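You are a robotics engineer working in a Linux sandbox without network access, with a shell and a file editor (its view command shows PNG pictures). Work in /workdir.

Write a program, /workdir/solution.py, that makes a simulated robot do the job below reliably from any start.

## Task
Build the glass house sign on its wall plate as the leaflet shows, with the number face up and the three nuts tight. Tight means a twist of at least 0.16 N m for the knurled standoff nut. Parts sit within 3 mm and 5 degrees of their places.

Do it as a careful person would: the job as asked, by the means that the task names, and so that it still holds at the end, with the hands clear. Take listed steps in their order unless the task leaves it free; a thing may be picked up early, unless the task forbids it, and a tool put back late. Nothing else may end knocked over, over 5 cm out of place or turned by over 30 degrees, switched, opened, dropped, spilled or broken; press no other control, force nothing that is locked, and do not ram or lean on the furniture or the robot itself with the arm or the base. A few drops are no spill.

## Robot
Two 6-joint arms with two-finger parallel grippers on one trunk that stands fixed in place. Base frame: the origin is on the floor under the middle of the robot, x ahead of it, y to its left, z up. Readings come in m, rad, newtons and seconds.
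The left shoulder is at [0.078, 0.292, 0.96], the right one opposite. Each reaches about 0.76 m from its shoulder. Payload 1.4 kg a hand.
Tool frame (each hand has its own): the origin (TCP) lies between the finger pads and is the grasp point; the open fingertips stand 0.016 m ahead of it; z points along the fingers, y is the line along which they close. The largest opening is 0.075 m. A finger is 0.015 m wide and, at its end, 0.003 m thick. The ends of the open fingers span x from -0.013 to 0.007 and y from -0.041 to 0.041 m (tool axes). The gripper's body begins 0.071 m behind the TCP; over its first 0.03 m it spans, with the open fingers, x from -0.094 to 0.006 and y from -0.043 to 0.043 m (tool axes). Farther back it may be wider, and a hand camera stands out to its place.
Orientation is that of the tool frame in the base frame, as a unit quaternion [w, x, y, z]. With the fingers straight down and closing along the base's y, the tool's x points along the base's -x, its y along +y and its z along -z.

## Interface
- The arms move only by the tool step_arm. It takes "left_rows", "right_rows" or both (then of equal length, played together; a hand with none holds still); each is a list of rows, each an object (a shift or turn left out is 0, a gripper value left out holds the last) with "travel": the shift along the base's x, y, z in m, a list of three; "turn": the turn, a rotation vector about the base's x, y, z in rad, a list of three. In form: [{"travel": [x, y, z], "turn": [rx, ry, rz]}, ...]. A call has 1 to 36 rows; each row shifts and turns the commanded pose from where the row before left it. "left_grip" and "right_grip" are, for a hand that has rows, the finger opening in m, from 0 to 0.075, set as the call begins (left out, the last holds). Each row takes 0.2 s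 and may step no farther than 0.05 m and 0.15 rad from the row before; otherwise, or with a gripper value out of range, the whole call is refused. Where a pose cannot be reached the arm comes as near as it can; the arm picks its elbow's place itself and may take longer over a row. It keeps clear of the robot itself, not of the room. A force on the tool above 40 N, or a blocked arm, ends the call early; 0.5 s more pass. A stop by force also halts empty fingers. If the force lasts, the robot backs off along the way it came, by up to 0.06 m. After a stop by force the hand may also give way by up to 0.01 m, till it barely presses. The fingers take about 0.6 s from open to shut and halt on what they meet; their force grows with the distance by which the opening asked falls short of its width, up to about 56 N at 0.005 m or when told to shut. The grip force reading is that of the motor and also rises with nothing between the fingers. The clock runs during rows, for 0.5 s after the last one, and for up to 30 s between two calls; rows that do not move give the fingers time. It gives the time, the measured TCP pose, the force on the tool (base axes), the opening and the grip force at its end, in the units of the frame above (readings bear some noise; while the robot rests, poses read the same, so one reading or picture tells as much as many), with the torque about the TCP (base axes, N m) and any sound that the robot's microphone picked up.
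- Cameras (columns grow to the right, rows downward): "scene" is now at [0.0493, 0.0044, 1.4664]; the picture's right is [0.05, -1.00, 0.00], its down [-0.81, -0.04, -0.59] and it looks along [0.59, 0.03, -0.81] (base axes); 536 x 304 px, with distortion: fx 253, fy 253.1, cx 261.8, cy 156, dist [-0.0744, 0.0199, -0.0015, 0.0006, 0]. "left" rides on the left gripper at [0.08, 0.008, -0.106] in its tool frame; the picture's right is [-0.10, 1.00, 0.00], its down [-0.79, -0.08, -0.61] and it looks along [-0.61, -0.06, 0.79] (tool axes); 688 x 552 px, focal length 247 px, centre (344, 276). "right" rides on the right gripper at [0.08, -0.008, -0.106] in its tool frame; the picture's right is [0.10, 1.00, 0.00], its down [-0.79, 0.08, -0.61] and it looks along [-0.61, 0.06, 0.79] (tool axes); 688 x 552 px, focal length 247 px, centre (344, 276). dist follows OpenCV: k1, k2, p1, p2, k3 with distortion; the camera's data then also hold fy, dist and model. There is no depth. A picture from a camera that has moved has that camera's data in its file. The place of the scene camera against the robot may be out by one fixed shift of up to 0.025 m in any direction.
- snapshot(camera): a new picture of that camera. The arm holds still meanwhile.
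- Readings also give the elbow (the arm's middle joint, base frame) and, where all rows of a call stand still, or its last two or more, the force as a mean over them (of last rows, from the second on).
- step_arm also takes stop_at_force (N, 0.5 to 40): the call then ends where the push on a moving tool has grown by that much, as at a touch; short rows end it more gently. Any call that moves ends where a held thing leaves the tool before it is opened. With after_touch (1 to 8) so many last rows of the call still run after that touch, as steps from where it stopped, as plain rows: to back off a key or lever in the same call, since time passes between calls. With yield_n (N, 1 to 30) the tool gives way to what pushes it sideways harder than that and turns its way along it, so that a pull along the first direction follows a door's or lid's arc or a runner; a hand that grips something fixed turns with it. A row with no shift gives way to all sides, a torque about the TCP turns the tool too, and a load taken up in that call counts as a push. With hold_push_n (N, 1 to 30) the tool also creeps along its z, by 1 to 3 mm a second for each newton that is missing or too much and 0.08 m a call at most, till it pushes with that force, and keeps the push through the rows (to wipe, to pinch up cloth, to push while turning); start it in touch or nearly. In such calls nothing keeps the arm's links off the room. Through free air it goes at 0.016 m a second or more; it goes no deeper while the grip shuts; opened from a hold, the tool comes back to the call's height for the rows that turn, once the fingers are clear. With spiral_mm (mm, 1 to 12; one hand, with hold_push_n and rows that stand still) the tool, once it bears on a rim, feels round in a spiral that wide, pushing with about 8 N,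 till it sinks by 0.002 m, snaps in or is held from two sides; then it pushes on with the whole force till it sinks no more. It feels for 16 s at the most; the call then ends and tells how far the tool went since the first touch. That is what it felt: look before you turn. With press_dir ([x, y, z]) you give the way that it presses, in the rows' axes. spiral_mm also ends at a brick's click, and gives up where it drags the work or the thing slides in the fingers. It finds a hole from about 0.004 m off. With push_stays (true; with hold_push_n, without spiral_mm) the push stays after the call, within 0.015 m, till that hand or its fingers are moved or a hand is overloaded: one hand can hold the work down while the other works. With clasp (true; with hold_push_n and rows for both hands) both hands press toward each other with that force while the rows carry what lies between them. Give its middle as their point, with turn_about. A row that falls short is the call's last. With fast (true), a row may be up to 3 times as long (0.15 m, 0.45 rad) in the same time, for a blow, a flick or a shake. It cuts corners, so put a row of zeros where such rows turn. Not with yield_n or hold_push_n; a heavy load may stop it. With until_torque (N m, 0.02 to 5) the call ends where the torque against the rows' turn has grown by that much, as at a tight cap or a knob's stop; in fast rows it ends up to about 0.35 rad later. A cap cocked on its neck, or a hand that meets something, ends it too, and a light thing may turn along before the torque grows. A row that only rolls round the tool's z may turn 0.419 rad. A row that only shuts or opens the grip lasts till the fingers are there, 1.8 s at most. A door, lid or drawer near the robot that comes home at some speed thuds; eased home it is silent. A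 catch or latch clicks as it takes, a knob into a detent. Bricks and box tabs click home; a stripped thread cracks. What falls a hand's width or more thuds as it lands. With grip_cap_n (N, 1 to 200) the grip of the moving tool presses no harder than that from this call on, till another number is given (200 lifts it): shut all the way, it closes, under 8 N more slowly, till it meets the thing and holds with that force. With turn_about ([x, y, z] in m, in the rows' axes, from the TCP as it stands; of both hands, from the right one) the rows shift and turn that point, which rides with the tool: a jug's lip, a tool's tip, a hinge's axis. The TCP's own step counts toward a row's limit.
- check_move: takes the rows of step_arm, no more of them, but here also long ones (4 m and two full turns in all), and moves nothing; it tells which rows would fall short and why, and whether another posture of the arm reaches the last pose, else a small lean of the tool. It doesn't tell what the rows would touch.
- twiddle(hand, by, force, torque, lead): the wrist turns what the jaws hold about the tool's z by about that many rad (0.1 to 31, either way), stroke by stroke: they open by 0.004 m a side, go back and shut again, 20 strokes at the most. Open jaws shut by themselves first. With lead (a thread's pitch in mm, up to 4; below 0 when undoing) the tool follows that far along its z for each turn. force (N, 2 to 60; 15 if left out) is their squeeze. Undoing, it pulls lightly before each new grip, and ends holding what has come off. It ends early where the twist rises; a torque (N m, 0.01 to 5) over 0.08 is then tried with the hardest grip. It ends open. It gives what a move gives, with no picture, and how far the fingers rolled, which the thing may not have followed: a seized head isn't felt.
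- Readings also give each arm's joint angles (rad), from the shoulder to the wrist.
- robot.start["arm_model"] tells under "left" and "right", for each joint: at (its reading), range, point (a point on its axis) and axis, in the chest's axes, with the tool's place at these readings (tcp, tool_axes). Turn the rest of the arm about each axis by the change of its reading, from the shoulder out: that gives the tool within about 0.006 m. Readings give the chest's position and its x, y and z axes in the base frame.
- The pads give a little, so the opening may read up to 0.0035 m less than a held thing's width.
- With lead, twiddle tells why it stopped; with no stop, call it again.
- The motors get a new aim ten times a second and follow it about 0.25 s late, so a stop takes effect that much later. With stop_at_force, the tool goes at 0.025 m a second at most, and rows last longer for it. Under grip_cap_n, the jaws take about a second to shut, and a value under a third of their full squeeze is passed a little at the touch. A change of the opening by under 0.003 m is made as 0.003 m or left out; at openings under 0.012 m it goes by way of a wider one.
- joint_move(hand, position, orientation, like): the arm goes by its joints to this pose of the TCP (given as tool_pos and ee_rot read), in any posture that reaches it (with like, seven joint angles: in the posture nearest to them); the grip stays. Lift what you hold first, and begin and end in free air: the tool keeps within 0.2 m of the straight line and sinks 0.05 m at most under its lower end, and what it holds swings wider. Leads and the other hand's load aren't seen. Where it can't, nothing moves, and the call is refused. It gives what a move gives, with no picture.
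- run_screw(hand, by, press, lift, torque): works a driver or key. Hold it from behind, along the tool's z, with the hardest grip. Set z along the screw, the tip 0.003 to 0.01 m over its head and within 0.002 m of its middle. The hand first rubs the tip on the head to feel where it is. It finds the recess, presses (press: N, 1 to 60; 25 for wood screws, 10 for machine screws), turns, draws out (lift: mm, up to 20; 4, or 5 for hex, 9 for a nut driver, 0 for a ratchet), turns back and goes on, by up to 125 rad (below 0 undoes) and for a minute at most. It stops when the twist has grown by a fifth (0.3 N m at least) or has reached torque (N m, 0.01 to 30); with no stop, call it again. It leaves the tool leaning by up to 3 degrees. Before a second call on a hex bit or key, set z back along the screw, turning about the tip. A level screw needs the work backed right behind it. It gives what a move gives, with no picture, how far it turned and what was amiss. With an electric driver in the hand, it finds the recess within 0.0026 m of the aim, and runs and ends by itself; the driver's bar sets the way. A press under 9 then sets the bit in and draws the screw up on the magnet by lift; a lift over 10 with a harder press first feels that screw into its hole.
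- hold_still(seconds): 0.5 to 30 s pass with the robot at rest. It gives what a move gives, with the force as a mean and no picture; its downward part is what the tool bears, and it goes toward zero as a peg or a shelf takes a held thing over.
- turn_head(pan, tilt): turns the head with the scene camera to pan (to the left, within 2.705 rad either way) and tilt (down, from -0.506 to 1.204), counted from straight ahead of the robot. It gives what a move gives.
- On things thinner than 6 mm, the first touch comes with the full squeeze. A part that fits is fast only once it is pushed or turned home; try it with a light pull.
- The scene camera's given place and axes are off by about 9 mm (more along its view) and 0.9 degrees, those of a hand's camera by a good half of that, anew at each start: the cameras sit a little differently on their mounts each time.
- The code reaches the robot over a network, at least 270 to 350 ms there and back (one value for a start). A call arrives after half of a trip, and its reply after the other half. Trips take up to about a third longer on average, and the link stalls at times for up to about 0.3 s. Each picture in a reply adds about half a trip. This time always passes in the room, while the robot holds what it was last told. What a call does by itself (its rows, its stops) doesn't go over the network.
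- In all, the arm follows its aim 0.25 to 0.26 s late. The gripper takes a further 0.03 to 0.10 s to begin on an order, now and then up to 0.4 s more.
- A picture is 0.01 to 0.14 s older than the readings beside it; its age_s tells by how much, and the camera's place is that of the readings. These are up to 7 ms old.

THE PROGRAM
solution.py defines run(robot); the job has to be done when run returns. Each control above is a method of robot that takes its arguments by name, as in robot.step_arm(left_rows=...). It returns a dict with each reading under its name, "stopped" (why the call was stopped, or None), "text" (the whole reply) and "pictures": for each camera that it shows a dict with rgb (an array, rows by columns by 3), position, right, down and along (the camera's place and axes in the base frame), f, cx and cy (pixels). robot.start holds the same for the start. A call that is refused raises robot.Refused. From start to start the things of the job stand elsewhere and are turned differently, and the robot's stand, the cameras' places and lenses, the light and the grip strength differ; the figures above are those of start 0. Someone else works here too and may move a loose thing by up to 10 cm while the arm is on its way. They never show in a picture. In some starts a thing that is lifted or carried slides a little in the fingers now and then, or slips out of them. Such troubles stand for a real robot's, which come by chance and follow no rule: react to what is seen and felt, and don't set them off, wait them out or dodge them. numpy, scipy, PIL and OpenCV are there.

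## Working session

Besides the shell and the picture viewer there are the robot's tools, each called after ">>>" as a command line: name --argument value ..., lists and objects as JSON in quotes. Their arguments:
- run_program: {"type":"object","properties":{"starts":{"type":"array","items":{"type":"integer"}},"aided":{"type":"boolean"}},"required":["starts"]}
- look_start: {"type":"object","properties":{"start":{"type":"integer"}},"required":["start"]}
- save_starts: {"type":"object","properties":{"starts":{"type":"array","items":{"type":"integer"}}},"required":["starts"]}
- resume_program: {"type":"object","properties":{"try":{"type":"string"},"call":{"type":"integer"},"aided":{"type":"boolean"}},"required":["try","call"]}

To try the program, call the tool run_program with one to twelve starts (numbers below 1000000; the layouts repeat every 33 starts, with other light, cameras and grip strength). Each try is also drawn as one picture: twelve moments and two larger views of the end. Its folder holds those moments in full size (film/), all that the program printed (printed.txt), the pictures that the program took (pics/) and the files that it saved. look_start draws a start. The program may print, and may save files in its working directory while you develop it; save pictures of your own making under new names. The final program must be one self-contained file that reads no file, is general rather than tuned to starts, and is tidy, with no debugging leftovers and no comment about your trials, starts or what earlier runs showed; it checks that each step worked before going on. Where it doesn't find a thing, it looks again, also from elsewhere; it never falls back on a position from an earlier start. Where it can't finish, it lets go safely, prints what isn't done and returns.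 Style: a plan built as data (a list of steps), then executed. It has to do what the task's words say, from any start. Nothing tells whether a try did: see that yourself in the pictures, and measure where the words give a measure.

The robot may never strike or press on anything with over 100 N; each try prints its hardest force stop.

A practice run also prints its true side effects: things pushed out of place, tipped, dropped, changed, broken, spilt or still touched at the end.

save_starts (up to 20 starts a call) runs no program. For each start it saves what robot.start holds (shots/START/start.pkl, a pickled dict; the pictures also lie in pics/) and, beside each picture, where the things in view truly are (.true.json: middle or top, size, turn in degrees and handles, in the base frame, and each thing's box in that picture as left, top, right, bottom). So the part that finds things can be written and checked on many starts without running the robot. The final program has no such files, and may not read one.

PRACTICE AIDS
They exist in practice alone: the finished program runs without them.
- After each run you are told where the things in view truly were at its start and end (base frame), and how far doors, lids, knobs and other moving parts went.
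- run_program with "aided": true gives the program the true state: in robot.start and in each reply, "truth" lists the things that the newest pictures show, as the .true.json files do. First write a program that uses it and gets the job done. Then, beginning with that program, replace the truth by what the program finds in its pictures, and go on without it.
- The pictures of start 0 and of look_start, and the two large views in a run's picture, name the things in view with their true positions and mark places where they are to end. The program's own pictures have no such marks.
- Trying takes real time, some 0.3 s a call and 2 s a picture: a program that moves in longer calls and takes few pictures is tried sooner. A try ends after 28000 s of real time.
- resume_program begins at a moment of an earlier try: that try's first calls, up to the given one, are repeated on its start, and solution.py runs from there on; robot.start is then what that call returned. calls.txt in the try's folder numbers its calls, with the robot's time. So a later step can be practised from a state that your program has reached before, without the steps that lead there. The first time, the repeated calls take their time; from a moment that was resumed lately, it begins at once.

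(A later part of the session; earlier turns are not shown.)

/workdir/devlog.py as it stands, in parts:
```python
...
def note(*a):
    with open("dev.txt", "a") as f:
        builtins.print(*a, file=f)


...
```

```bash
cd /workdir; cat $(ls -d runs/023*)/dev.txt | cut -c1-260
```

```text
look#108 stir | right [-0.5 1.7 1.3 ; 0.2 -0.2 0.2] 0.79
  stir right 45 29 [-0.1 1.7 4.7 ; 0.2 -0.1 0.2]
   drag [-2.4 1.3 -1.3 ; -0.5 0.8 0.2] [-9.2 -5.6  4. ] true [  3   1 107] y-91 t0 true [13  0 87] y-91 t0 true [ 50   0 114] y-11 t5 true [-24  44 114] y-5 t4 true [-25 -43 114] y8 t3
   drag [2.6 -0.6 -0.4 ; -0.6 -0.3 -0.4] [-5.  -0.3  4.6] true [  3   1 107] y-91 t0 true [13  0 87] y-91 t0 true [ 50   0 114] y-10 t4 true [-24  44 114] y-5 t4 true [-25 -43 114] y9 t2
   drag [-5.9 1.3 -1.8 ; -0.1 0.8 0.4] [9.4 1.6 7.8] true [ -1   1 107] y-91 t0 true [13  0 87] y-91 t0 true [ 49   0 110] y-11 t0 true [-25  44 110] y-3 t0 true [-26 -43 110] y9 t0
   drag [-4.5 7.0 -0.5 ; 0.4 0.8 0.9] [-2.7 -5.9  4.6] true [ -1   2 107] y-91 t0 true [13  0 87] y-91 t0 true [ 49   0 110] y-4 t0 true [-25  44 110] y2 t0 true [-26 -42 110] y9 t0
   drag [-2.5 -1.6 -1.4 ; -0.7 0.4 -0.1] [2.3 6.  7.2] true [ -1  -1 107] y-91 t0 true [12  0 87] y-91 t0 true [ 50  -1 110] y-6 t0 true [-25  43 110] y1 t0 true [-26 -43 110] y1 t0
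   drag [-2.9 0.1 -0.6 ; -0.3 0.7 0.2] [7.4 4.8 7.3] true [ -1  -1 107] y-91 t0 true [13  0 87] y-91 t0 true [ 50  -1 110] y-5 t0 true [-25  43 110] y1 t0 true [-26 -43 110] y1 t0
   drag [-1.9 2.1 1.5 ; -0.2 0.2 0.2] [-4.7 -2.  -0.7] true [  0  -1 107] y-91 t0 true [13  0 87] y-91 t0 true [ 50  -1 110] y-6 t0 true [-25  43 110] y1 t0 true [-26 -43 110] y1 t0
look#109 peer | right [0.4 0.1 -0.2 ; -0.1 0.1 0.1] 0.85
look#110 peer | left [-1.5 -2.0 0.3 ; -0.0 -0.0 -0.2] 0.89
  gauge bush 0 109.1 20 0.47 true [ 50  -1 110] y-6 t0
  gauge bush 1 109.6 56 0.71 true [-25  43 110] y1 t0
  gauge bush 2 109.6 66 0.78 true [-26 -43 110] y1 t0
```

```bash
cd /workdir; cat > solution.py <<'EOF'
import os, sys, traceback
os.environ["OMP_NUM_THREADS"] = "1"
sys.path.insert(0, "/workdir")
import job
from job import *


def run(robot):
    try:
        job.run(Spy(robot))
    except Exception:
        note(traceback.format_exc())
EOF
cp solution.py dev_solution.py; mkdir -p old/v7; cp *.py old/v7/; python -c "import job; print(len(job.PLAN))"; grep -n "trace" job.py | head
```

```text
19
641:        if STATE.get("trace"):  # DEV
765:        if not isinstance(trouble, Trouble): note(__import__("traceback").format_exc())  # DEV
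```

>>> run_program --starts '[19,22,27,59,9,11,12,5,23,16,14,20]' --aided true

```text
start 19: the program ran to its end; ended at 954 s after 447 calls; force stops 0; side effects: none; picture: runs/024_start19/film.png
truly, at the start (base frame, m): green drilled disc middle [0.52, 0.235, 0.822], turned -90.0 degrees; clear number disc middle [0.52, -0.235, 0.822], turned -90.0 degrees; long standoff barrel middle [0.37, 0.206, 0.774], turned 0.0 degrees; short standoff barrel middle [0.37, 0.05, 0.768], turned 0.0 degrees; white nylon bush middle [0.37, -0.05, 0.772], turned 0.0 degrees; long standoff barrel middle [0.37, 0.258, 0.774], turned 0.0 degrees; short standoff barrel middle [0.37, 0.102, 0.768], turned 0.0 degrees; white nylon bush middle [0.37, -0.102, 0.772], turned 0.0 degrees; long standoff barrel middle [0.37, 0.31, 0.774], turned 0.0 degrees; short standoff barrel middle [0.37, 0.154, 0.768], turned 0.0 degrees; white nylon bush middle [0.37, -0.154, 0.772], turned 0.0 degrees; knurled standoff nut middle [0.37, -0.206, 0.767], turned 0.0 degrees; knurled standoff nut middle [0.37, -0.258, 0.767], turned 0.0 degrees; knurled standoff nut middle [0.37, -0.31, 0.767], turned 0.0 degrees; steel wall plate middle [0.512, 0.0, 0.847], turned -90.0 degrees; sign work board middle [0.48, 0.0, 0.78], turned -90.0 degrees
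truly, at the end (base frame, m): green drilled disc middle [0.499, 0.0, 0.846], turned -91.0 degrees; clear number disc middle [0.5, 0.001, 0.867], turned -92.0 degrees; short standoff barrel middle [0.55, -0.001, 0.857], turned 6.0 degrees; white nylon bush middle [0.55, -0.001, 0.87], turned 13.0 degrees; long standoff barrel middle [0.477, 0.044, 0.83], turned -29.0 degrees; short standoff barrel middle [0.476, 0.044, 0.857], turned -1.0 degrees; white nylon bush middle [0.476, 0.045, 0.87], turned 23.0 degrees; long standoff barrel middle [0.474, -0.042, 0.83], turned -36.0 degrees; short standoff barrel middle [0.474, -0.042, 0.857], turned -4.0 degrees; white nylon bush middle [0.474, -0.042, 0.87], turned 0.0 degrees; knurled standoff nut middle [0.55, -0.001, 0.882], turned -13.0 degrees; knurled standoff nut middle [0.37, -0.258, 0.767], turned 0.0 degrees; knurled standoff nut middle [0.37, -0.31, 0.767], turned 0.0 degrees; steel wall plate middle [0.512, 0.0, 0.847], turned -92.0 degrees
green disc: the green is not where it should be
nut tight on stud 1: the nut has come off its stud
nut tight on stud 1: no hand can take the nut from where it is
nut tight on stud 1: no hand can take the nut from where it is
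nut tight on stud 1: no hand can take the nut from where it is
Not done: nut tight on stud 1; nut tight on stud 2; nut tight on stud 3; last look at the sign

start 22: the program ran to its end; ended at 1138 s after 535 calls; force stops 0; side effects: none; picture: runs/024_start22/film.png
truly, at the start (base frame, m): green drilled disc middle [0.52, 0.235, 0.822], turned -90.0 degrees; clear number disc middle [0.52, -0.235, 0.822], turned -90.0 degrees; long standoff barrel middle [0.37, 0.206, 0.774], turned 0.0 degrees; short standoff barrel middle [0.37, 0.05, 0.768], turned 0.0 degrees; white nylon bush middle [0.37, -0.05, 0.772], turned 0.0 degrees; long standoff barrel middle [0.37, 0.258, 0.774], turned 0.0 degrees; short standoff barrel middle [0.37, 0.102, 0.768], turned 0.0 degrees; white nylon bush middle [0.37, -0.102, 0.772], turned 0.0 degrees; long standoff barrel middle [0.37, 0.31, 0.774], turned 0.0 degrees; short standoff barrel middle [0.37, 0.154, 0.768], turned 0.0 degrees; white nylon bush middle [0.37, -0.154, 0.772], turned 0.0 degrees; knurled standoff nut middle [0.37, -0.206, 0.767], turned 0.0 degrees; knurled standoff nut middle [0.37, -0.258, 0.767], turned 0.0 degrees; knurled standoff nut middle [0.37, -0.31, 0.767], turned 0.0 degrees; steel wall plate middle [0.512, 0.0, 0.847], turned -90.0 degrees; sign work board middle [0.48, 0.0, 0.78], turned -90.0 degrees
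truly, at the end (base frame, m): green drilled disc middle [0.5, 0.0, 0.846], turned -92.0 degrees; clear number disc middle [0.5, 0.0, 0.867], turned -90.0 degrees; short standoff barrel middle [0.55, 0.0, 0.857], turned -17.0 degrees; white nylon bush middle [0.55, 0.0, 0.87], turned -3.0 degrees; long standoff barrel middle [0.476, 0.044, 0.83], turned -24.0 degrees; short standoff barrel middle [0.476, 0.045, 0.857], turned 2.0 degrees; white nylon bush middle [0.476, 0.044, 0.87], turned 2.0 degrees; long standoff barrel middle [0.474, -0.042, 0.83], turned -42.0 degrees; short standoff barrel middle [0.474, -0.042, 0.857], turned -14.0 degrees; white nylon bush middle [0.474, -0.042, 0.87], turned -4.0 degrees; knurled standoff nut middle [0.55, -0.001, 0.882], turned -13.0 degrees; knurled standoff nut middle [0.37, -0.258, 0.767], turned 0.0 degrees; knurled standoff nut middle [0.37, -0.31, 0.767], turned 0.0 degrees; steel wall plate middle [0.512, 0.0, 0.847], turned -91.0 degrees
green disc: the green is not where it should be
nut tight on stud 1: the nut has come off its stud
nut tight on stud 1: no hand can take the nut from where it is
nut tight on stud 1: no hand can take the nut from where it is
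nut tight on stud 1: no hand can take the nut from where it is
Not done: nut tight on stud 1; nut tight on stud 2; nut tight on stud 3; last look at the sign

start 27: the program ran to its end; ended at 994 s after 462 calls; force stops 0; side effects: none; picture: runs/024_start27/film.png
truly, at the start (base frame, m): green drilled disc middle [0.52, 0.235, 0.822], turned -90.0 degrees; clear number disc middle [0.52, -0.235, 0.822], turned -90.0 degrees; long standoff barrel middle [0.37, 0.206, 0.774], turned 0.0 degrees; short standoff barrel middle [0.37, 0.05, 0.768], turned 0.0 degrees; white nylon bush middle [0.37, -0.05, 0.772], turned 0.0 degrees; long standoff barrel middle [0.37, 0.258, 0.774], turned 0.0 degrees; short standoff barrel middle [0.37, 0.102, 0.768], turned 0.0 degrees; white nylon bush middle [0.37, -0.102, 0.772], turned 0.0 degrees; long standoff barrel middle [0.37, 0.31, 0.774], turned 0.0 degrees; short standoff barrel middle [0.37, 0.154, 0.768], turned 0.0 degrees; white nylon bush middle [0.37, -0.154, 0.772], turned 0.0 degrees; knurled standoff nut middle [0.37, -0.206, 0.767], turned 0.0 degrees; knurled standoff nut middle [0.37, -0.258, 0.767], turned 0.0 degrees; knurled standoff nut middle [0.37, -0.31, 0.767], turned 0.0 degrees; steel wall plate middle [0.512, 0.0, 0.847], turned -90.0 degrees; sign work board middle [0.48, 0.0, 0.78], turned -90.0 degrees
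truly, at the end (base frame, m): green drilled disc middle [0.5, 0.001, 0.846], turned -91.0 degrees; clear number disc middle [0.5, 0.001, 0.867], turned -91.0 degrees; short standoff barrel middle [0.55, -0.001, 0.857], turned 5.0 degrees; white nylon bush middle [0.55, -0.001, 0.87], turned -6.0 degrees; long standoff barrel middle [0.477, 0.044, 0.83], turned -26.0 degrees; short standoff barrel middle [0.476, 0.044, 0.857], turned 0.0 degrees; white nylon bush middle [0.476, 0.044, 0.87], turned 5.0 degrees; long standoff barrel middle [0.474, -0.042, 0.83], turned -45.0 degrees; short standoff barrel middle [0.474, -0.042, 0.857], turned -16.0 degrees; white nylon bush middle [0.474, -0.042, 0.87], turned 3.0 degrees; knurled standoff nut middle [0.55, -0.001, 0.882], turned -16.0 degrees; knurled standoff nut middle [0.37, -0.258, 0.767], turned 0.0 degrees; knurled standoff nut middle [0.37, -0.31, 0.767], turned 0.0 degrees; steel wall plate middle [0.513, 0.0, 0.847], turned -92.0 degrees
green disc: the green is not where it should be
nut tight on stud 1: the nut has come off its stud
nut tight on stud 1: no hand can take the nut from where it is
nut tight on stud 1: no hand can take the nut from where it is
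nut tight on stud 1: no hand can take the nut from where it is
Not done: nut tight on stud 1; nut tight on stud 2; nut tight on stud 3; last look at the sign

start 59: the program ran to its end; ended at 1550 s after 661 calls; force stops 0; side effects: none; picture: runs/024_start59/film.png
truly, at the start (base frame, m): green drilled disc middle [0.52, 0.335, 0.822], turned -90.0 degrees; clear number disc middle [0.52, -0.135, 0.822], turned -90.0 degrees; long standoff barrel middle [0.37, 0.306, 0.774], turned 0.0 degrees; short standoff barrel middle [0.37, 0.15, 0.768], turned 0.0 degrees; white nylon bush middle [0.37, 0.05, 0.772], turned 0.0 degrees; long standoff barrel middle [0.37, 0.358, 0.774], turned 0.0 degrees; short standoff barrel middle [0.37, 0.202, 0.768], turned 0.0 degrees; white nylon bush middle [0.37, -0.002, 0.772], turned 0.0 degrees; long standoff barrel middle [0.37, 0.41, 0.774], turned 0.0 degrees; short standoff barrel middle [0.37, 0.254, 0.768], turned 0.0 degrees; white nylon bush middle [0.37, -0.054, 0.772], turned 0.0 degrees; knurled standoff nut middle [0.37, -0.106, 0.767], turned 0.0 degrees; knurled standoff nut middle [0.37, -0.158, 0.767], turned 0.0 degrees; knurled standoff nut middle [0.37, -0.21, 0.767], turned 0.0 degrees; steel wall plate middle [0.512, 0.1, 0.847], turned -90.0 degrees; sign work board middle [0.48, 0.1, 0.78], turned -90.0 degrees
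truly, at the end (base frame, m): green drilled disc middle [0.501, 0.102, 0.846], turned -92.0 degrees; clear number disc middle [0.5, 0.099, 0.867], turned -92.0 degrees; short standoff barrel middle [0.55, 0.099, 0.857], turned 5.0 degrees; white nylon bush middle [0.55, 0.098, 0.87], turned 13.0 degrees; long standoff barrel middle [0.476, 0.144, 0.83], turned -32.0 degrees; short standoff barrel middle [0.476, 0.144, 0.857], turned -4.0 degrees; white nylon bush middle [0.476, 0.144, 0.87], turned 18.0 degrees; long standoff barrel middle [0.474, 0.057, 0.83], turned -51.0 degrees; short standoff barrel middle [0.473, 0.058, 0.857], turned -23.0 degrees; white nylon bush middle [0.474, 0.057, 0.87], turned 22.0 degrees; knurled standoff nut middle [0.55, 0.099, 0.882], turned 7.0 degrees; knurled standoff nut middle [0.476, 0.144, 0.882], turned 17.0 degrees; knurled standoff nut middle [0.474, 0.058, 0.882], turned 5.0 degrees; steel wall plate middle [0.513, 0.1, 0.847], turned -92.0 degrees; sign work board middle [0.48, 0.1, 0.78], turned -90.0 degrees
nut tight on stud 3: the nut has come off its stud
The sign is built and its nuts are tight.

start 9: the program ran to its end; ended at 877 s after 481 calls; force stops 0; side effects: none; picture: runs/024_start9/film.png
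truly, at the start (base frame, m): green drilled disc middle [0.57, 0.285, 0.822], turned -90.0 degrees; clear number disc middle [0.57, -0.185, 0.822], turned -90.0 degrees; long standoff barrel middle [0.42, 0.256, 0.774], turned 0.0 degrees; short standoff barrel middle [0.42, 0.1, 0.768], turned 0.0 degrees; white nylon bush middle [0.42, 0.0, 0.772], turned 0.0 degrees; long standoff barrel middle [0.42, 0.308, 0.774], turned 0.0 degrees; short standoff barrel middle [0.42, 0.152, 0.768], turned 0.0 degrees; white nylon bush middle [0.42, -0.052, 0.772], turned 0.0 degrees; long standoff barrel middle [0.42, 0.36, 0.774], turned 0.0 degrees; short standoff barrel middle [0.42, 0.204, 0.768], turned 0.0 degrees; white nylon bush middle [0.42, -0.104, 0.772], turned 0.0 degrees; knurled standoff nut middle [0.42, -0.156, 0.767], turned 0.0 degrees; knurled standoff nut middle [0.42, -0.208, 0.767], turned 0.0 degrees; knurled standoff nut middle [0.42, -0.26, 0.767], turned 0.0 degrees; steel wall plate middle [0.562, 0.05, 0.847], turned -90.0 degrees; sign work board middle [0.53, 0.05, 0.78], turned -90.0 degrees
truly, at the end (base frame, m): green drilled disc middle [0.55, 0.051, 0.846], turned -89.0 degrees; clear number disc middle [0.55, 0.051, 0.867], turned -90.0 degrees; short standoff barrel middle [0.599, 0.05, 0.857], turned -30.0 degrees; white nylon bush middle [0.6, 0.051, 0.874], turned 13.0 degrees; long standoff barrel middle [0.524, 0.094, 0.83], turned -24.0 degrees; short standoff barrel middle [0.525, 0.094, 0.857], turned -1.0 degrees; white nylon bush middle [0.534, 0.088, 0.877], turned 21.0 degrees; long standoff barrel middle [0.525, 0.006, 0.83], turned -39.0 degrees; short standoff barrel middle [0.525, 0.007, 0.857], turned -18.0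 degrees; white nylon bush middle [0.525, 0.007, 0.87], turned 4.0 degrees; knurled standoff nut middle [0.42, -0.156, 0.767], turned 0.0 degrees; knurled standoff nut middle [0.42, -0.208, 0.767], turned 0.0 degrees; knurled standoff nut middle [0.42, -0.26, 0.767], turned 0.0 degrees; steel wall plate middle [0.562, 0.05, 0.847], turned -90.0 degrees
short barrel on stud 1: the short has slipped out of the fingers
bushes down in the glass: a bush is missing from its stud
bushes down in the glass: no hand can take the bush from where it is
bushes down in the glass: no hand can take the bush from where it is
bushes down in the glass: no hand can take the bush from where it is
Not done: bushes down in the glass; nut tight on stud 1; nut tight on stud 2; nut tight on stud 3; last look at the sign

start 11: the program ran to its end; ended at 1882 s after 785 calls; force stops 0; side effects: none; picture: runs/024_start11/film.png
truly, at the start (base frame, m): green drilled disc middle [0.57, 0.285, 0.822], turned -90.0 degrees; clear number disc middle [0.57, -0.185, 0.822], turned -90.0 degrees; long standoff barrel middle [0.42, 0.256, 0.774], turned 0.0 degrees; short standoff barrel middle [0.42, 0.1, 0.768], turned 0.0 degrees; white nylon bush middle [0.42, 0.0, 0.772], turned 0.0 degrees; long standoff barrel middle [0.42, 0.308, 0.774], turned 0.0 degrees; short standoff barrel middle [0.42, 0.152, 0.768], turned 0.0 degrees; white nylon bush middle [0.42, -0.052, 0.772], turned 0.0 degrees; long standoff barrel middle [0.42, 0.36, 0.774], turned 0.0 degrees; short standoff barrel middle [0.42, 0.204, 0.768], turned 0.0 degrees; white nylon bush middle [0.42, -0.104, 0.772], turned 0.0 degrees; knurled standoff nut middle [0.42, -0.156, 0.767], turned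 0.0 degrees; knurled standoff nut middle [0.42, -0.208, 0.767], turned 0.0 degrees; knurled standoff nut middle [0.42, -0.26, 0.767], turned 0.0 degrees; steel wall plate middle [0.562, 0.05, 0.847], turned -90.0 degrees; sign work board middle [0.53, 0.05, 0.78], turned -90.0 degrees
truly, at the end (base frame, m): green drilled disc middle [0.549, 0.05, 0.846], turned -92.0 degrees; clear number disc middle [0.549, 0.05, 0.867], turned -91.0 degrees; short standoff barrel middle [0.6, 0.049, 0.857], turned 4.0 degrees; white nylon bush middle [0.6, 0.049, 0.87], turned 11.0 degrees; long standoff barrel middle [0.526, 0.094, 0.83], turned -25.0 degrees; short standoff barrel middle [0.526, 0.094, 0.857], turned -2.0 degrees; white nylon bush middle [0.526, 0.094, 0.87], turned 17.0 degrees; long standoff barrel middle [0.524, 0.008, 0.83], turned -36.0 degrees; short standoff barrel middle [0.524, 0.008, 0.857], turned -18.0 degrees; white nylon bush middle [0.523, 0.008, 0.87], turned 3.0 degrees; knurled standoff nut middle [0.6, 0.049, 0.882], turned -24.0 degrees; knurled standoff nut middle [0.526, 0.094, 0.882], turned -12.0 degrees; knurled standoff nut middle [0.524, 0.008, 0.882], turned -2.0 degrees
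nut tight on stud 2: the nut has come off its stud
nut tight on stud 3: the nut has come off its stud
nut tight on stud 3: the nut has slipped out of the fingers
nut tight on stud 3: the nut has come off its stud
nut tight on stud 3: no hand can take the nut from where it is
Not done: nut tight on stud 3; last look at the sign

start 12: the program ran to its end; ended at 1756 s after 737 calls; force stops 0; side effects: none; picture: runs/024_start12/film.png
truly, at the start (base frame, m): green drilled disc middle [0.57, 0.235, 0.822], turned -90.0 degrees; clear number disc middle [0.57, -0.235, 0.822], turned -90.0 degrees; long standoff barrel middle [0.42, 0.206, 0.774], turned 0.0 degrees; short standoff barrel middle [0.42, 0.05, 0.768], turned 0.0 degrees; white nylon bush middle [0.42, -0.05, 0.772], turned 0.0 degrees; long standoff barrel middle [0.42, 0.258, 0.774], turned 0.0 degrees; short standoff barrel middle [0.42, 0.102, 0.768], turned 0.0 degrees; white nylon bush middle [0.42, -0.102, 0.772], turned 0.0 degrees; long standoff barrel middle [0.42, 0.31, 0.774], turned 0.0 degrees; short standoff barrel middle [0.42, 0.154, 0.768], turned 0.0 degrees; white nylon bush middle [0.42, -0.154, 0.772], turned 0.0 degrees; knurled standoff nut middle [0.42, -0.206, 0.767], turned 0.0 degrees; knurled standoff nut middle [0.42, -0.258, 0.767], turned 0.0 degrees; knurled standoff nut middle [0.42, -0.31, 0.767], turned 0.0 degrees; steel wall plate middle [0.562, 0.0, 0.847], turned -90.0 degrees; sign work board middle [0.53, 0.0, 0.78], turned -90.0 degrees
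truly, at the end (base frame, m): green drilled disc middle [0.551, 0.001, 0.846], turned -91.0 degrees; clear number disc middle [0.55, 0.0, 0.867], turned -91.0 degrees; short standoff barrel middle [0.523, -0.043, 0.857], turned -16.0 degrees; white nylon bush middle [0.6, -0.001, 0.87], turned -9.0 degrees; long standoff barrel middle [0.527, 0.044, 0.83], turned -27.0 degrees; short standoff barrel middle [0.6, -0.001, 0.857], turned 3.0 degrees; white nylon bush middle [0.526, 0.044, 0.87], turned 13.0 degrees; long standoff barrel middle [0.524, -0.042, 0.83], turned -39.0 degrees; short standoff barrel middle [0.526, 0.044, 0.857], turned -5.0 degrees; white nylon bush middle [0.524, -0.043, 0.87], turned 5.0 degrees; knurled standoff nut middle [0.6, -0.001, 0.882], turned -13.0 degrees; knurled standoff nut middle [0.526, 0.044, 0.882], turned -7.0 degrees; knurled standoff nut middle [0.524, -0.043, 0.882], turned -3.0 degrees
short barrel on stud 1: the short has slipped out of the fingers
short barrel on stud 2: the short is not where it should be
short barrel on stud 3: the short is not where it should be
nut tight on stud 2: the nut has come off its stud
The sign is built and its nuts are tight.

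start 5: the program ran to its end; ended at 1449 s after 670 calls; force stops 0; side effects: none; picture: runs/024_start5/film.png
truly, at the start (base frame, m): green drilled disc middle [0.67, 0.185, 0.822], turned -90.0 degrees; clear number disc middle [0.67, -0.285, 0.822], turned -90.0 degrees; long standoff barrel middle [0.52, 0.156, 0.774], turned 0.0 degrees; short standoff barrel middle [0.52, 0.0, 0.768], turned 0.0 degrees; white nylon bush middle [0.52, -0.1, 0.772], turned 0.0 degrees; long standoff barrel middle [0.52, 0.208, 0.774], turned 0.0 degrees; short standoff barrel middle [0.52, 0.052, 0.768], turned 0.0 degrees; white nylon bush middle [0.52, -0.152, 0.772], turned 0.0 degrees; long standoff barrel middle [0.52, 0.26, 0.774], turned 0.0 degrees; short standoff barrel middle [0.52, 0.104, 0.768], turned 0.0 degrees; white nylon bush middle [0.52, -0.204, 0.772], turned 0.0 degrees; knurled standoff nut middle [0.52, -0.256, 0.767], turned 0.0 degrees; knurled standoff nut middle [0.52, -0.308, 0.767], turned 0.0 degrees; knurled standoff nut middle [0.52, -0.36, 0.767], turned 0.0 degrees
truly, at the end (base frame, m): green drilled disc middle [0.649, -0.049, 0.846], turned -91.0 degrees; clear number disc middle [0.649, -0.049, 0.867], turned -89.0 degrees; long standoff barrel middle [0.7, -0.049, 0.83], turned -24.0 degrees; short standoff barrel middle [0.7, -0.049, 0.857], turned -12.0 degrees; white nylon bush middle [0.7, -0.049, 0.87], turned 5.0 degrees; long standoff barrel middle [0.626, -0.006, 0.83], turned -15.0 degrees; short standoff barrel middle [0.625, -0.006, 0.857], turned -11.0 degrees; white nylon bush middle [0.624, -0.006, 0.87], turned 18.0 degrees; long standoff barrel middle [0.625, -0.092, 0.83], turned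 -28.0 degrees; short standoff barrel middle [0.625, -0.092, 0.857], turned -19.0 degrees; white nylon bush middle [0.625, -0.093, 0.87], turned 8.0 degrees; knurled standoff nut middle [0.7, -0.05, 0.882], turned -8.0 degrees; knurled standoff nut middle [0.625, -0.006, 0.884], turned -50.0 degrees; knurled standoff nut middle [0.52, -0.36, 0.767], turned 0.0 degrees
nut tight on stud 2: the nut is not where it should be
nut tight on stud 2: the nut is not where it should be
nut tight on stud 2: the nut is not where it should be
nut tight on stud 2: the nut is not where it should be
Not done: nut tight on stud 2; nut tight on stud 3; last look at the sign

start 23: the program ran to its end; ended at 1712 s after 688 calls; force stops 0; side effects: none; picture: runs/024_start23/film.png
truly, at the start (base frame, m): green drilled disc middle [0.62, 0.135, 0.822], turned -90.0 degrees; clear number disc middle [0.62, -0.335, 0.822], turned -90.0 degrees; long standoff barrel middle [0.47, 0.106, 0.774], turned 0.0 degrees; short standoff barrel middle [0.47, -0.05, 0.768], turned 0.0 degrees; white nylon bush middle [0.47, -0.15, 0.772], turned 0.0 degrees; long standoff barrel middle [0.47, 0.158, 0.774], turned 0.0 degrees; short standoff barrel middle [0.47, 0.002, 0.768], turned 0.0 degrees; white nylon bush middle [0.47, -0.202, 0.772], turned 0.0 degrees; long standoff barrel middle [0.47, 0.21, 0.774], turned 0.0 degrees; short standoff barrel middle [0.47, 0.054, 0.768], turned 0.0 degrees; white nylon bush middle [0.47, -0.254, 0.772], turned 0.0 degrees; knurled standoff nut middle [0.47, -0.306, 0.767], turned 0.0 degrees; knurled standoff nut middle [0.47, -0.358, 0.767], turned 0.0 degrees; knurled standoff nut middle [0.47, -0.41, 0.767], turned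 0.0 degrees
truly, at the end (base frame, m): green drilled disc middle [0.599, -0.1, 0.846], turned -93.0 degrees; clear number disc middle [0.599, -0.101, 0.867], turned -92.0 degrees; short standoff barrel middle [0.65, -0.101, 0.857], turned -24.0 degrees; white nylon bush middle [0.65, -0.102, 0.87], turned -16.0 degrees; long standoff barrel middle [0.576, -0.056, 0.83], turned -17.0 degrees; short standoff barrel middle [0.576, -0.056, 0.857], turned -13.0 degrees; white nylon bush middle [0.576, -0.056, 0.87], turned 44.0 degrees; long standoff barrel middle [0.573, -0.142, 0.83], turned -37.0 degrees; short standoff barrel middle [0.574, -0.143, 0.857], turned -22.0 degrees; white nylon bush middle [0.573, -0.143, 0.87], turned 14.0 degrees; knurled standoff nut middle [0.65, -0.101, 0.882], turned -8.0 degrees; knurled standoff nut middle [0.576, -0.056, 0.882], turned -1.0 degrees; knurled standoff nut middle [0.574, -0.143, 0.882], turned -13.0 degrees; steel wall plate middle [0.612, -0.1, 0.847], turned -92.0 degrees; sign work board middle [0.58, -0.1, 0.78], turned -90.0 degrees
nut tight on stud 2: the nut has come off its stud
The sign is built and its nuts are tight.

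start 16: the program ran to its end; ended at 1589 s after 693 calls; force stops 0; side effects: none; picture: runs/024_start16/film.png
truly, at the start (base frame, m): green drilled disc middle [0.62, 0.285, 0.822], turned -90.0 degrees; clear number disc middle [0.62, -0.185, 0.822], turned -90.0 degrees; long standoff barrel middle [0.47, 0.256, 0.774], turned 0.0 degrees; short standoff barrel middle [0.47, 0.1, 0.768], turned 0.0 degrees; white nylon bush middle [0.47, 0.0, 0.772], turned 0.0 degrees; long standoff barrel middle [0.47, 0.308, 0.774], turned 0.0 degrees; short standoff barrel middle [0.47, 0.152, 0.768], turned 0.0 degrees; white nylon bush middle [0.47, -0.052, 0.772], turned 0.0 degrees; long standoff barrel middle [0.47, 0.36, 0.774], turned 0.0 degrees; short standoff barrel middle [0.47, 0.204, 0.768], turned 0.0 degrees; white nylon bush middle [0.47, -0.104, 0.772], turned 0.0 degrees; knurled standoff nut middle [0.47, -0.156, 0.767], turned 0.0 degrees; knurled standoff nut middle [0.47, -0.208, 0.767], turned 0.0 degrees; knurled standoff nut middle [0.47, -0.26, 0.767], turned 0.0 degrees; steel wall plate middle [0.612, 0.05, 0.847], turned -90.0 degrees; sign work board middle [0.58, 0.05, 0.78], turned -90.0 degrees
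truly, at the end (base frame, m): green drilled disc middle [0.6, 0.051, 0.846], turned -92.0 degrees; clear number disc middle [0.6, 0.05, 0.867], turned -91.0 degrees; short standoff barrel middle [0.65, 0.049, 0.857], turned 3.0 degrees; white nylon bush middle [0.65, 0.049, 0.87], turned -12.0 degrees; long standoff barrel middle [0.576, 0.094, 0.83], turned -24.0 degrees; short standoff barrel middle [0.576, 0.094, 0.857], turned -3.0 degrees; white nylon bush middle [0.576, 0.094, 0.87], turned 5.0 degrees; long standoff barrel middle [0.575, 0.007, 0.83], turned -33.0 degrees; short standoff barrel middle [0.574, 0.007, 0.857], turned -17.0 degrees; white nylon bush middle [0.574, 0.008, 0.87], turned 0.0 degrees; knurled standoff nut middle [0.65, 0.049, 0.882], turned -15.0 degrees; knurled standoff nut middle [0.576, 0.094, 0.882], turned 9.0 degrees; knurled standoff nut middle [0.574, 0.007, 0.882], turned -2.0 degrees
The sign is built and its nuts are tight.

start 14: the program ran to its end; ended at 1710 s after 697 calls; force stops 0; side effects: none; picture: runs/024_start14/film.png
truly, at the start (base frame, m): green drilled disc middle [0.62, 0.235, 0.822], turned -90.0 degrees; clear number disc middle [0.62, -0.235, 0.822], turned -90.0 degrees; long standoff barrel middle [0.47, 0.206, 0.774], turned 0.0 degrees; short standoff barrel middle [0.47, 0.05, 0.768], turned 0.0 degrees; white nylon bush middle [0.47, -0.05, 0.772], turned 0.0 degrees; long standoff barrel middle [0.47, 0.258, 0.774], turned 0.0 degrees; short standoff barrel middle [0.47, 0.102, 0.768], turned 0.0 degrees; white nylon bush middle [0.47, -0.102, 0.772], turned 0.0 degrees; short standoff barrel middle [0.47, 0.154, 0.768], turned 0.0 degrees; white nylon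 bush middle [0.47, -0.154, 0.772], turned 0.0 degrees; knurled standoff nut middle [0.47, -0.206, 0.767], turned 0.0 degrees; knurled standoff nut middle [0.47, -0.258, 0.767], turned 0.0 degrees; knurled standoff nut middle [0.47, -0.31, 0.767], turned 0.0 degrees; steel wall plate middle [0.612, 0.0, 0.847], turned -90.0 degrees
truly, at the end (base frame, m): green drilled disc middle [0.599, 0.0, 0.846], turned -92.0 degrees; clear number disc middle [0.6, 0.0, 0.867], turned -91.0 degrees; short standoff barrel middle [0.65, -0.002, 0.857], turned -22.0 degrees; white nylon bush middle [0.65, -0.001, 0.87], turned 2.0 degrees; long standoff barrel middle [0.577, 0.044, 0.83], turned -22.0 degrees; short standoff barrel middle [0.576, 0.044, 0.857], turned 0.0 degrees; white nylon bush middle [0.576, 0.044, 0.87], turned 7.0 degrees; long standoff barrel middle [0.574, -0.042, 0.83], turned -37.0 degrees; short standoff barrel middle [0.574, -0.042, 0.857], turned -14.0 degrees; white nylon bush middle [0.574, -0.042, 0.87], turned 13.0 degrees; knurled standoff nut middle [0.65, -0.001, 0.882], turned -19.0 degrees; knurled standoff nut middle [0.576, 0.044, 0.882], turned 3.0 degrees; knurled standoff nut middle [0.574, -0.042, 0.882], turned -18.0 degrees
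nut tight on stud 3: the nut has come off its stud
nut tight on stud 3: the nut has slipped out of the fingers
The sign is built and its nuts are tight.

start 20: the program ran to its end; ended at 1889 s after 854 calls; force stops 0; side effects: none; picture: runs/024_start20/film.png
truly, at the start (base frame, m): green drilled disc middle [0.62, 0.185, 0.822], turned -90.0 degrees; clear number disc middle [0.62, -0.285, 0.822], turned -90.0 degrees; long standoff barrel middle [0.47, 0.156, 0.774], turned 0.0 degrees; short standoff barrel middle [0.47, 0.0, 0.768], turned 0.0 degrees; white nylon bush middle [0.47, -0.1, 0.772], turned 0.0 degrees; long standoff barrel middle [0.47, 0.208, 0.774], turned 0.0 degrees; short standoff barrel middle [0.47, 0.052, 0.768], turned 0.0 degrees; white nylon bush middle [0.47, -0.152, 0.772], turned 0.0 degrees; long standoff barrel middle [0.47, 0.26, 0.774], turned 0.0 degrees; short standoff barrel middle [0.47, 0.104, 0.768], turned 0.0 degrees; white nylon bush middle [0.47, -0.204, 0.772], turned 0.0 degrees; knurled standoff nut middle [0.47, -0.256, 0.767], turned 0.0 degrees; knurled standoff nut middle [0.47, -0.308, 0.767], turned 0.0 degrees; knurled standoff nut middle [0.47, -0.36, 0.767], turned 0.0 degrees; steel wall plate middle [0.612, -0.05, 0.847], turned -90.0 degrees; sign work board middle [0.58, -0.05, 0.78], turned -90.0 degrees
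truly, at the end (base frame, m): green drilled disc middle [0.599, -0.05, 0.846], turned -92.0 degrees; clear number disc middle [0.599, -0.05, 0.867], turned -92.0 degrees; short standoff barrel middle [0.65, -0.051, 0.857], turned -14.0 degrees; white nylon bush middle [0.65, -0.051, 0.87], turned -12.0 degrees; long standoff barrel middle [0.576, -0.006, 0.83], turned -20.0 degrees; short standoff barrel middle [0.577, -0.006, 0.857], turned 5.0 degrees; white nylon bush middle [0.576, -0.006, 0.87], turned 2.0 degrees; long standoff barrel middle [0.573, -0.093, 0.83], turned -36.0 degrees; short standoff barrel middle [0.574, -0.093, 0.857], turned -24.0 degrees; white nylon bush middle [0.573, -0.092, 0.87], turned 15.0 degrees; knurled standoff nut middle [0.65, -0.051, 0.882], turned -5.0 degrees; knurled standoff nut middle [0.576, -0.006, 0.882], turned 8.0 degrees; knurled standoff nut middle [0.574, -0.093, 0.882], turned -6.0 degrees
bush on stud 2: the bush doesn't go over the stud
nut tight on stud 3: the nut has come off its stud
nut tight on stud 3: the nut has slipped out of the fingers
nut tight on stud 3: the nut has slipped out of the fingers
nut tight on stud 3: the nut has slipped out of the fingers
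Not done: nut tight on stud 3; last look at the sign
```

```bash
cd /workdir; for d in runs/024_*; do echo "-- $d $(tail -1 $d/printed.txt)"; grep -E "^TROUBLE|^Traceback" $d/dev.txt | cut -c1-140; grep "^===" $d/dev.txt | grep -E " (14|18|t[0-9]+):" | cut -c1-60 | tail -2; done
```

```text
-- runs/024_start11 Not done: nut tight on stud 3; last look at the sign
TROUBLE nut tight on stud 2 the nut has come off its stud 1252.2
TROUBLE nut tight on stud 3 the nut has come off its stud 1658.5
TROUBLE nut tight on stud 3 the nut has slipped out of the fingers 1737.3
TROUBLE nut tight on stud 3 the nut has come off its stud 1812.5
TROUBLE nut tight on stud 3 no hand can take the nut from where it is 1871.9
=== t4: calls 759 sim 1812.5 real 11153 cpu 225 move 10146 p
=== t5: calls 784 sim 1871.9 real 11305 cpu 254 move 10244 p
-- runs/024_start12 The sign is built and its nuts are tight.
TROUBLE short barrel on stud 1 the short has slipped out of the fingers 302.1
TROUBLE short barrel on stud 2 the short is not where it should be 364.8
TROUBLE short barrel on stud 3 the short is not where it should be 418.5
TROUBLE nut tight on stud 2 the nut has come off its stud 1326.2
=== t4: calls 605 sim 1326.2 real 7490 cpu 174 move 6545 pic
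=== 18: calls 736 sim 1750.7 real 10506 cpu 211 move 9447 pi
-- runs/024_start14 The sign is built and its nuts are tight.
TROUBLE nut tight on stud 3 the nut has come off its stud 1553.1
TROUBLE nut tight on stud 3 the nut has slipped out of the fingers 1615.5
=== t2: calls 667 sim 1615.5 real 10837 cpu 155 move 9913 pi
=== 18: calls 696 sim 1704.1 real 11373 cpu 165 move 10422 p
-- runs/024_start16 The sign is built and its nuts are tight.
=== 14: calls 396 sim 595.2 real 3104 cpu 98 move 2381 pic 6
=== 18: calls 692 sim 1583.4 real 10088 cpu 145 move 9182 pi
-- runs/024_start19 Not done: nut tight on stud 1; nut tight on stud 2; nut tight on stud 3; last look at the sign
TROUBLE green disc the green is not where it should be 165.2
TROUBLE nut tight on stud 1 the nut has come off its stud 881.2
TROUBLE nut tight on stud 1 no hand can take the nut from where it is 946.1
TROUBLE nut tight on stud 1 no hand can take the nut from where it is 946.1
TROUBLE nut tight on stud 1 no hand can take the nut from where it is 946.1
=== t4: calls 446 sim 946.1 real 4536 cpu 167 move 3802 pic 
=== t5: calls 446 sim 946.1 real 4537 cpu 168 move 3802 pic 
-- runs/024_start20 Not done: nut tight on stud 3; last look at the sign
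TROUBLE bush on stud 2 the bush doesn't go over the stud 553.1
TROUBLE nut tight on stud 3 the nut has come off its stud 1649.0
TROUBLE nut tight on stud 3 the nut has slipped out of the fingers 1719.4
TROUBLE nut tight on stud 3 the nut has slipped out of the fingers 1802.1
TROUBLE nut tight on stud 3 the nut has slipped out of the fingers 1883.5
=== t4: calls 817 sim 1802.1 real 11915 cpu 194 move 10736 p
=== t5: calls 852 sim 1883.5 real 12149 cpu 215 move 10916 p
-- runs/024_start22 Not done: nut tight on stud 1; nut tight on stud 2; nut tight on stud 3; last look at the sign
TROUBLE green disc the green is not where it should be 170.4
TROUBLE nut tight on stud 1 the nut has come off its stud 1013.6
TROUBLE nut tight on stud 1 no hand can take the nut from where it is 1124.3
TROUBLE nut tight on stud 1 no hand can take the nut from where it is 1124.3
TROUBLE nut tight on stud 1 no hand can take the nut from where it is 1124.3
=== t4: calls 534 sim 1124.3 real 5806 cpu 284 move 4851 pic
=== t5: calls 534 sim 1124.3 real 5808 cpu 286 move 4851 pic
-- runs/024_start23 The sign is built and its nuts are tight.
TROUBLE nut tight on stud 2 the nut has come off its stud 1201.0
=== t1: calls 540 sim 1201.0 real 7592 cpu 126 move 6784 pic
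=== 18: calls 687 sim 1706.8 real 11191 cpu 171 move 10250 p
-- runs/024_start27 Not done: nut tight on stud 1; nut tight on stud 2; nut tight on stud 3; last look at the sign
TROUBLE green disc the green is not where it should be 176.2
TROUBLE nut tight on stud 1 the nut has come off its stud 915.1
TROUBLE nut tight on stud 1 no hand can take the nut from where it is 985.5
TROUBLE nut tight on stud 1 no hand can take the nut from where it is 985.5
TROUBLE nut tight on stud 1 no hand can take the nut from where it is 985.5
=== t4: calls 461 sim 985.5 real 4724 cpu 166 move 3965 pic 
=== t5: calls 461 sim 985.5 real 4724 cpu 167 move 3965 pic 
-- runs/024_start5 Not done: nut tight on stud 2; nut tight on stud 3; last look at the sign
TROUBLE nut tight on stud 2 the nut is not where it should be 1092.5
TROUBLE nut tight on stud 2 the nut is not where it should be 1231.4
TROUBLE nut tight on stud 2 the nut is not where it should be 1369.5
TROUBLE nut tight on stud 2 the nut is not where it should be 1443.1
=== t3: calls 631 sim 1369.5 real 8693 cpu 143 move 7809 pic
=== t4: calls 669 sim 1443.1 real 9179 cpu 156 move 8216 pic
-- runs/024_start59 The sign is built and its nuts are tight.
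TROUBLE nut tight on stud 3 the nut has come off its stud 1449.8
=== t1: calls 625 sim 1449.8 real 9599 cpu 182 move 8662 pic
=== 18: calls 660 sim 1545.1 real 10053 cpu 198 move 9074 pi
-- runs/024_start9 Not done: bushes down in the glass; nut tight on stud 1; nut tight on stud 2; nut tight on stud 3; last look at the sign
TROUBLE short barrel on stud 1 the short has slipped out of the fingers 341.5
TROUBLE bushes down in the glass a bush is missing from its stud 773.7
TROUBLE bushes down in the glass no hand can take the bush from where it is 865.0
TROUBLE bushes down in the glass no hand can take the bush from where it is 865.0
TROUBLE bushes down in the glass no hand can take the bush from where it is 865.0
=== t4: calls 480 sim 865.0 real 3570 cpu 228 move 2642 pic 
=== t5: calls 480 sim 865.0 real 3570 cpu 228 move 2642 pic 
```

```bash
cd /workdir; for s in 19 22 27 59 12 23 14 11; do echo "-- $s"; grep -E "^strokes|^stroke |^TROUBLE nut|!!" runs/024_start$s/dev.txt | grep -B4 -m1 "has come off" | sed -E 's/true //g' | cut -c1-170; done
```

```text
-- 19
stroke 48 nut -89 twist 0.05 est 115.4 [-3.2 -3.8 -0.6] 44.8 [ 51   0 123] y94 t0 [14  0 87] y-90 t0 849.5
stroke 48 nut -89 twist 0.22 est 115.2 [-3.  -2.9  0.6] 44.6 [ 50  -1 122] y5 t0 [12  0 87] y-91 t0 859.3
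stroke 48 nut -18 twist 0.23 est 114.9 [ 1.2 -1.3  0.5] 42.6 [ 50  -1 122] y-13 t0 [12  0 87] y-92 t0 869.0
   !! 879.8 ['stopped in row 17 (right hand): the held thing left the tool; the commanded pose is now the measured one']
TROUBLE nut tight on stud 1 the nut has come off its stud 881.2
-- 22
stroke 48 nut 0 twist 0.27 est 114.9 [ 0.7 -4.6  0.9] 38.2 [ 50  -1 122] y-13 t0 [12  0 87] y-92 t0 984.1
stroke 48 nut 0 twist 0.28 est 114.8 [-2.4 -3.3  0.3] 40.1 [ 50  -1 122] y-13 t0 [12  0 87] y-92 t0 993.5
stroke 48 nut 0 twist 0.28 est 114.8 [-1.6 -4.  -0.4] 41.3 [ 50  -1 122] y-13 t0 [12  0 87] y-92 t0 1002.8
   !! 1012.3 ['stopped in row 18 (right hand): the held thing left the tool; the commanded pose is now the measured one']
TROUBLE nut tight on stud 1 the nut has come off its stud 1013.6
-- 27
stroke 48 nut -89 twist 0.07 est 115.2 [-1.8 -2.8 -1.2] 46.9 [ 51   0 123] y94 t0 [13  0 87] y-90 t0 882.7
stroke 48 nut -89 twist 0.28 est 115.0 [-2.1 -3.8 -0.6] 48.0 [ 50   0 122] y5 t0 [12  0 87] y-91 t0 891.7
stroke 48 nut -21 twist 0.21 est 114.8 [ 0.  -4.2 -0.4] 46.2 [ 50  -1 122] y-16 t0 [13  0 87] y-92 t0 902.2
   !! 913.7 ['stopped in row 18 (right hand): the held thing left the tool; the commanded pose is now the measured one']
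TROUBLE nut tight on stud 1 the nut has come off its stud 915.1
-- 59
stroke 48 nut -91 twist 0.09 est 115.5 [-2.8 -3.5  0.2] 51.3 [-26 -43 123] y-168 t0 [13  0 87] y-92 t0 1420.2
stroke 48 nut -90 twist 0.03 est 115.3 [2.7 3.1 1. ] 52.1 [-26 -43 122] y102 t0 [13  0 87] y-92 t0 1429.9
stroke 48 nut -77 twist 0.02 est 115.0 [5.4 6.  0.7] 51.8 [-26 -43 122] y25 t0 [13  0 87] y-92 t0 1439.1
   !! 1448.5 ['stopped in row 19 (right hand): the held thing left the tool; the commanded pose is now the measured one']
TROUBLE nut tight on stud 3 the nut has come off its stud 1449.8
-- 12
stroke 48 nut -90 twist 0.09 est 115.3 [-4.8 -6.1 -0.4] 44.5 [-25  44 123] y115 t0 [12  1 87] y-90 t0 1294.5
stroke 48 nut -89 twist 0.20 est 115.0 [-2.2 -4.2 -0.5] 43.7 [-25  44 122] y26 t0 [12  1 87] y-90 t0 1303.8
stroke 48 nut -22 twist 0.29 est 114.8 [-0.5 -3.2  0.8] 44.6 [-24  44 122] y4 t0 [13  0 87] y-92 t0 1313.5
   !! 1324.9 ['stopped in row 20 (right hand): the held thing left the tool; the commanded pose is now the measured one']
TROUBLE nut tight on stud 2 the nut has come off its stud 1326.2
-- 23
stroke 48 nut 0 twist 0.09 est 114.8 [-0.5 -1.2  0. ] 43.0 [-24  44 122] y8 t0 [12  0 87] y-92 t0 1171.1
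stroke 48 nut 0 twist 0.12 est 114.9 [-2.3 -2.9 -1.6] 42.9 [-24  44 122] y8 t0 [12  0 87] y-92 t0 1181.7
stroke 200 nut -6 twist 0.19 est 114.8 [-3.1 -3.6 -0.1] 55.2 [-24  44 122] y2 t0 [12  0 87] y-92 t0 1190.8
   !! 1199.7 ['stopped in row 18 (right hand): the held thing left the tool; the commanded pose is now the measured one']
TROUBLE nut tight on stud 2 the nut has come off its stud 1201.0
-- 14
stroke 48 nut -79 twist 0.07 est 114.8 [-3.3 -2.3 -1.6] 41.0 [-26 -44 122] y12 t0 [12 -1 87] y-90 t0 1521.3
stroke 48 nut -29 twist 0.30 est 114.8 [-2.  -3.8 -0.8] 39.8 [-26 -42 122] y-17 t0 [13  0 87] y-92 t0 1530.9
stroke 48 nut 0 twist 0.30 est 114.8 [-3.  -3.7  0.1] 39.1 [-26 -42 122] y-17 t0 [13  0 87] y-92 t0 1541.8
   !! 1551.7 ['stopped in row 17 (right hand): the held thing left the tool; the commanded pose is now the measured one']
TROUBLE nut tight on stud 3 the nut has come off its stud 1553.1
-- 11
stroke 48 nut 0 twist 0.21 est 114.8 [-4.   0.  -0.8] 52.3 [-24  44 122] y-9 t0 [12  0 87] y-92 t0 1221.5
stroke 48 nut 0 twist 0.21 est 114.8 [-1.9 -0.1  0.9] 52.0 [-24  44 122] y-9 t0 [12  0 87] y-92 t0 1230.6
stroke 200 nut -1 twist 0.27 est 115.0 [-3.9 -0.7 -0.4] 51.9 [-24  44 122] y-10 t0 [12  0 87] y-92 t0 1241.6
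   !! 1250.8 ['stopped in row 19 (left hand): the held thing left the tool; the commanded pose is now the measured one']
TROUBLE nut tight on stud 2 the nut has come off its stud 1252.2
```

```bash
cd /workdir; for s in 19 22 27 59 9 11 12 5 23 16 14 20; do echo "-- $s"; grep -E "^strokes|^stroke |^TROUBLE nut" runs/024_start$s/dev.txt | awk '{ if ($1=="strokes") printf "\n%s %s %s %s: ", $2,$3,$4,$5; else if ($1=="TROUBLE") printf "[T]"; else if ($2==8) printf "(%s/%s) ", $4,$6; else if ($4>-20 || $6>0.19) printf " %s:%s/%s ", $2,$4,$6; else printf "." }'; echo; done
```

```text
-- 19

right 45 78 -12: (-87/0.07) (-90/0.06) ..................... 48:-89/0.22  48:-18/0.23 [T][T][T][T]
-- 22

right 45 75 -15: (-87/0.12) (-89/0.12) ...................... 48:-25/0.34  48:0/0.27  48:0/0.28  48:0/0.28 [T][T][T][T]
-- 27

right 45 76 -14: (-82/0.05) (-90/0.03) ..................... 48:-89/0.28  48:-21/0.21 [T][T][T][T]
-- 59

left 45 21 -69: (-90/0.07) (-88/-0.02) ..................... 48:-86/0.20  48:-38/0.53  48:-2/0.40 
left 45 22 -68: (-90/0.13) (-83/0.00) ...................... 48:-23/0.59  48:-1/0.43 
right 45 85 -5: (-91/0.08) (-89/0.06) ......................[T]
right 45 85 -5: (0/0.16) (0/0.18)  48:-1/0.41  48:-2/0.49 
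-- 9

-- 11

left 55 19 -71: (-91/0.08) (-89/0.06) ...................... 48:-28/0.37  48:0/0.39 
left 45 19 -71: (-88/0.08) (-91/0.07) ..................... 48:-89/0.20  48:-28/0.23  48:-1/0.17  48:0/0.21  48:0/0.22  48:-1/0.24  48:0/0.21  48:0/0.21  200:-1/0.27 [T]
left 45 19 -71: (0/0.13) (0/0.04)  48:0/0.24  48:-1/0.23  48:0/0.24  48:0/0.26  48:-1/0.21  200:0/0.29  200:0/0.30 
right 45 76 -14: (-90/0.07) (-81/0.20) ..................... 48:-93/0.20 [T][T]
right 45 76 -14: (0/0.12) (0/0.13)  48:-3/0.42 [T][T]
-- 12

right 55 73 -17: (-91/0.07) (-88/0.12) ...................... 48:-30/0.30  48:0/0.36 
right 45 80 -10: (-90/0.10) (-88/0.01) ..................... 48:-89/0.20  48:-22/0.29 [T]
right 45 80 -10: (-1/0.11) (0/0.15)  48:-10/0.38  48:0/0.25  48:-1/0.37 
right 45 72 -18: (-91/0.08) (-87/-0.00) ...................... 48:-19/0.24  48:-3/0.39  48:0/0.31 
-- 5

right 60 44 19: (-24/0.05) (-27/0.11) ................................................................................... 48:-18/0.22  48:-20/0.33  48:-7/0.47 
right 65 70 -20: (-91/0.13) [T]
right 65 70 -20: (-91/0.03) (-88/0.10) .....[T]
right 65 70 -20: (-94/0.10) (-86/0.10) .....[T]
right 65 70 -20: (-90/0.12) [T]
-- 23

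right 55 63 -27: (-91/0.06) (-78/0.05) .................... 48:-89/0.31  48:-91/0.20  48:-21/0.27 
right 45 70 -20: (-90/0.08) (-87/0.03) ..................... 48:-90/0.20  48:-9/0.10  48:0/0.07  48:-1/-0.02  48:0/0.10  48:-1/0.17  48:0/0.07  48:0/0.09  48:0/0.12  200:-6/0.19 [T]
right 45 70 -20: (0/0.09) (0/0.09)  48:0/0.23  48:-1/0.26  48:0/0.23  48:0/0.22  200:0/0.27  200:-1/0.28  200:0/0.23  200:0/0.30  200:-1/0.24  200:0/0.33 
right 45 61 -29: (-91/0.08) (-86/0.05) ...................... 48:-19/0.27  48:0/0.21  48:-2/0.40 
-- 16

left 55 6 -54: (-59/0.03) (-58/0.07) .................................. 48:-29/0.36  48:-3/0.26 
left 45 22 -68: (-83/0.08) (-90/0.09) ...................... 48:-20/0.27  48:0/0.39  48:0/0.23  48:-1/0.39 
right 50 74 -16: (-90/0.08) (-90/0.04) ..................... 48:-88/0.25  48:-20/0.30  48:-4/0.41 
-- 14

right 55 51 6: (-45/0.07) (-45/0.09) .............................................. 48:-32/0.47  48:0/0.45 
left 45 16 -74: (-87/0.11) (-89/0.05) ...................... 48:-24/0.48  48:0/0.45 
right 45 71 -19: (-86/0.17) (-90/0.04) ...................... 48:-29/0.30  48:0/0.30 [T][T]
right 45 71 -19: (0/0.09) (0/0.08)  48:-1/0.31  48:0/0.25  48:0/0.29 
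-- 20

right 55 53 -7: (-59/0.08) (-59/0.08) ..... 48:-60/0.26 ............................ 48:-27/0.45  48:-2/0.30 
left 50 14 -76: (-86/-0.00) (-90/0.03) ...................... 48:-16/0.27  48:-1/0.34 
right 45 67 -23: (-92/0.09) (-87/0.09) ..................... 48:-90/0.25  48:-21/0.32 [T][T][T][T]
```

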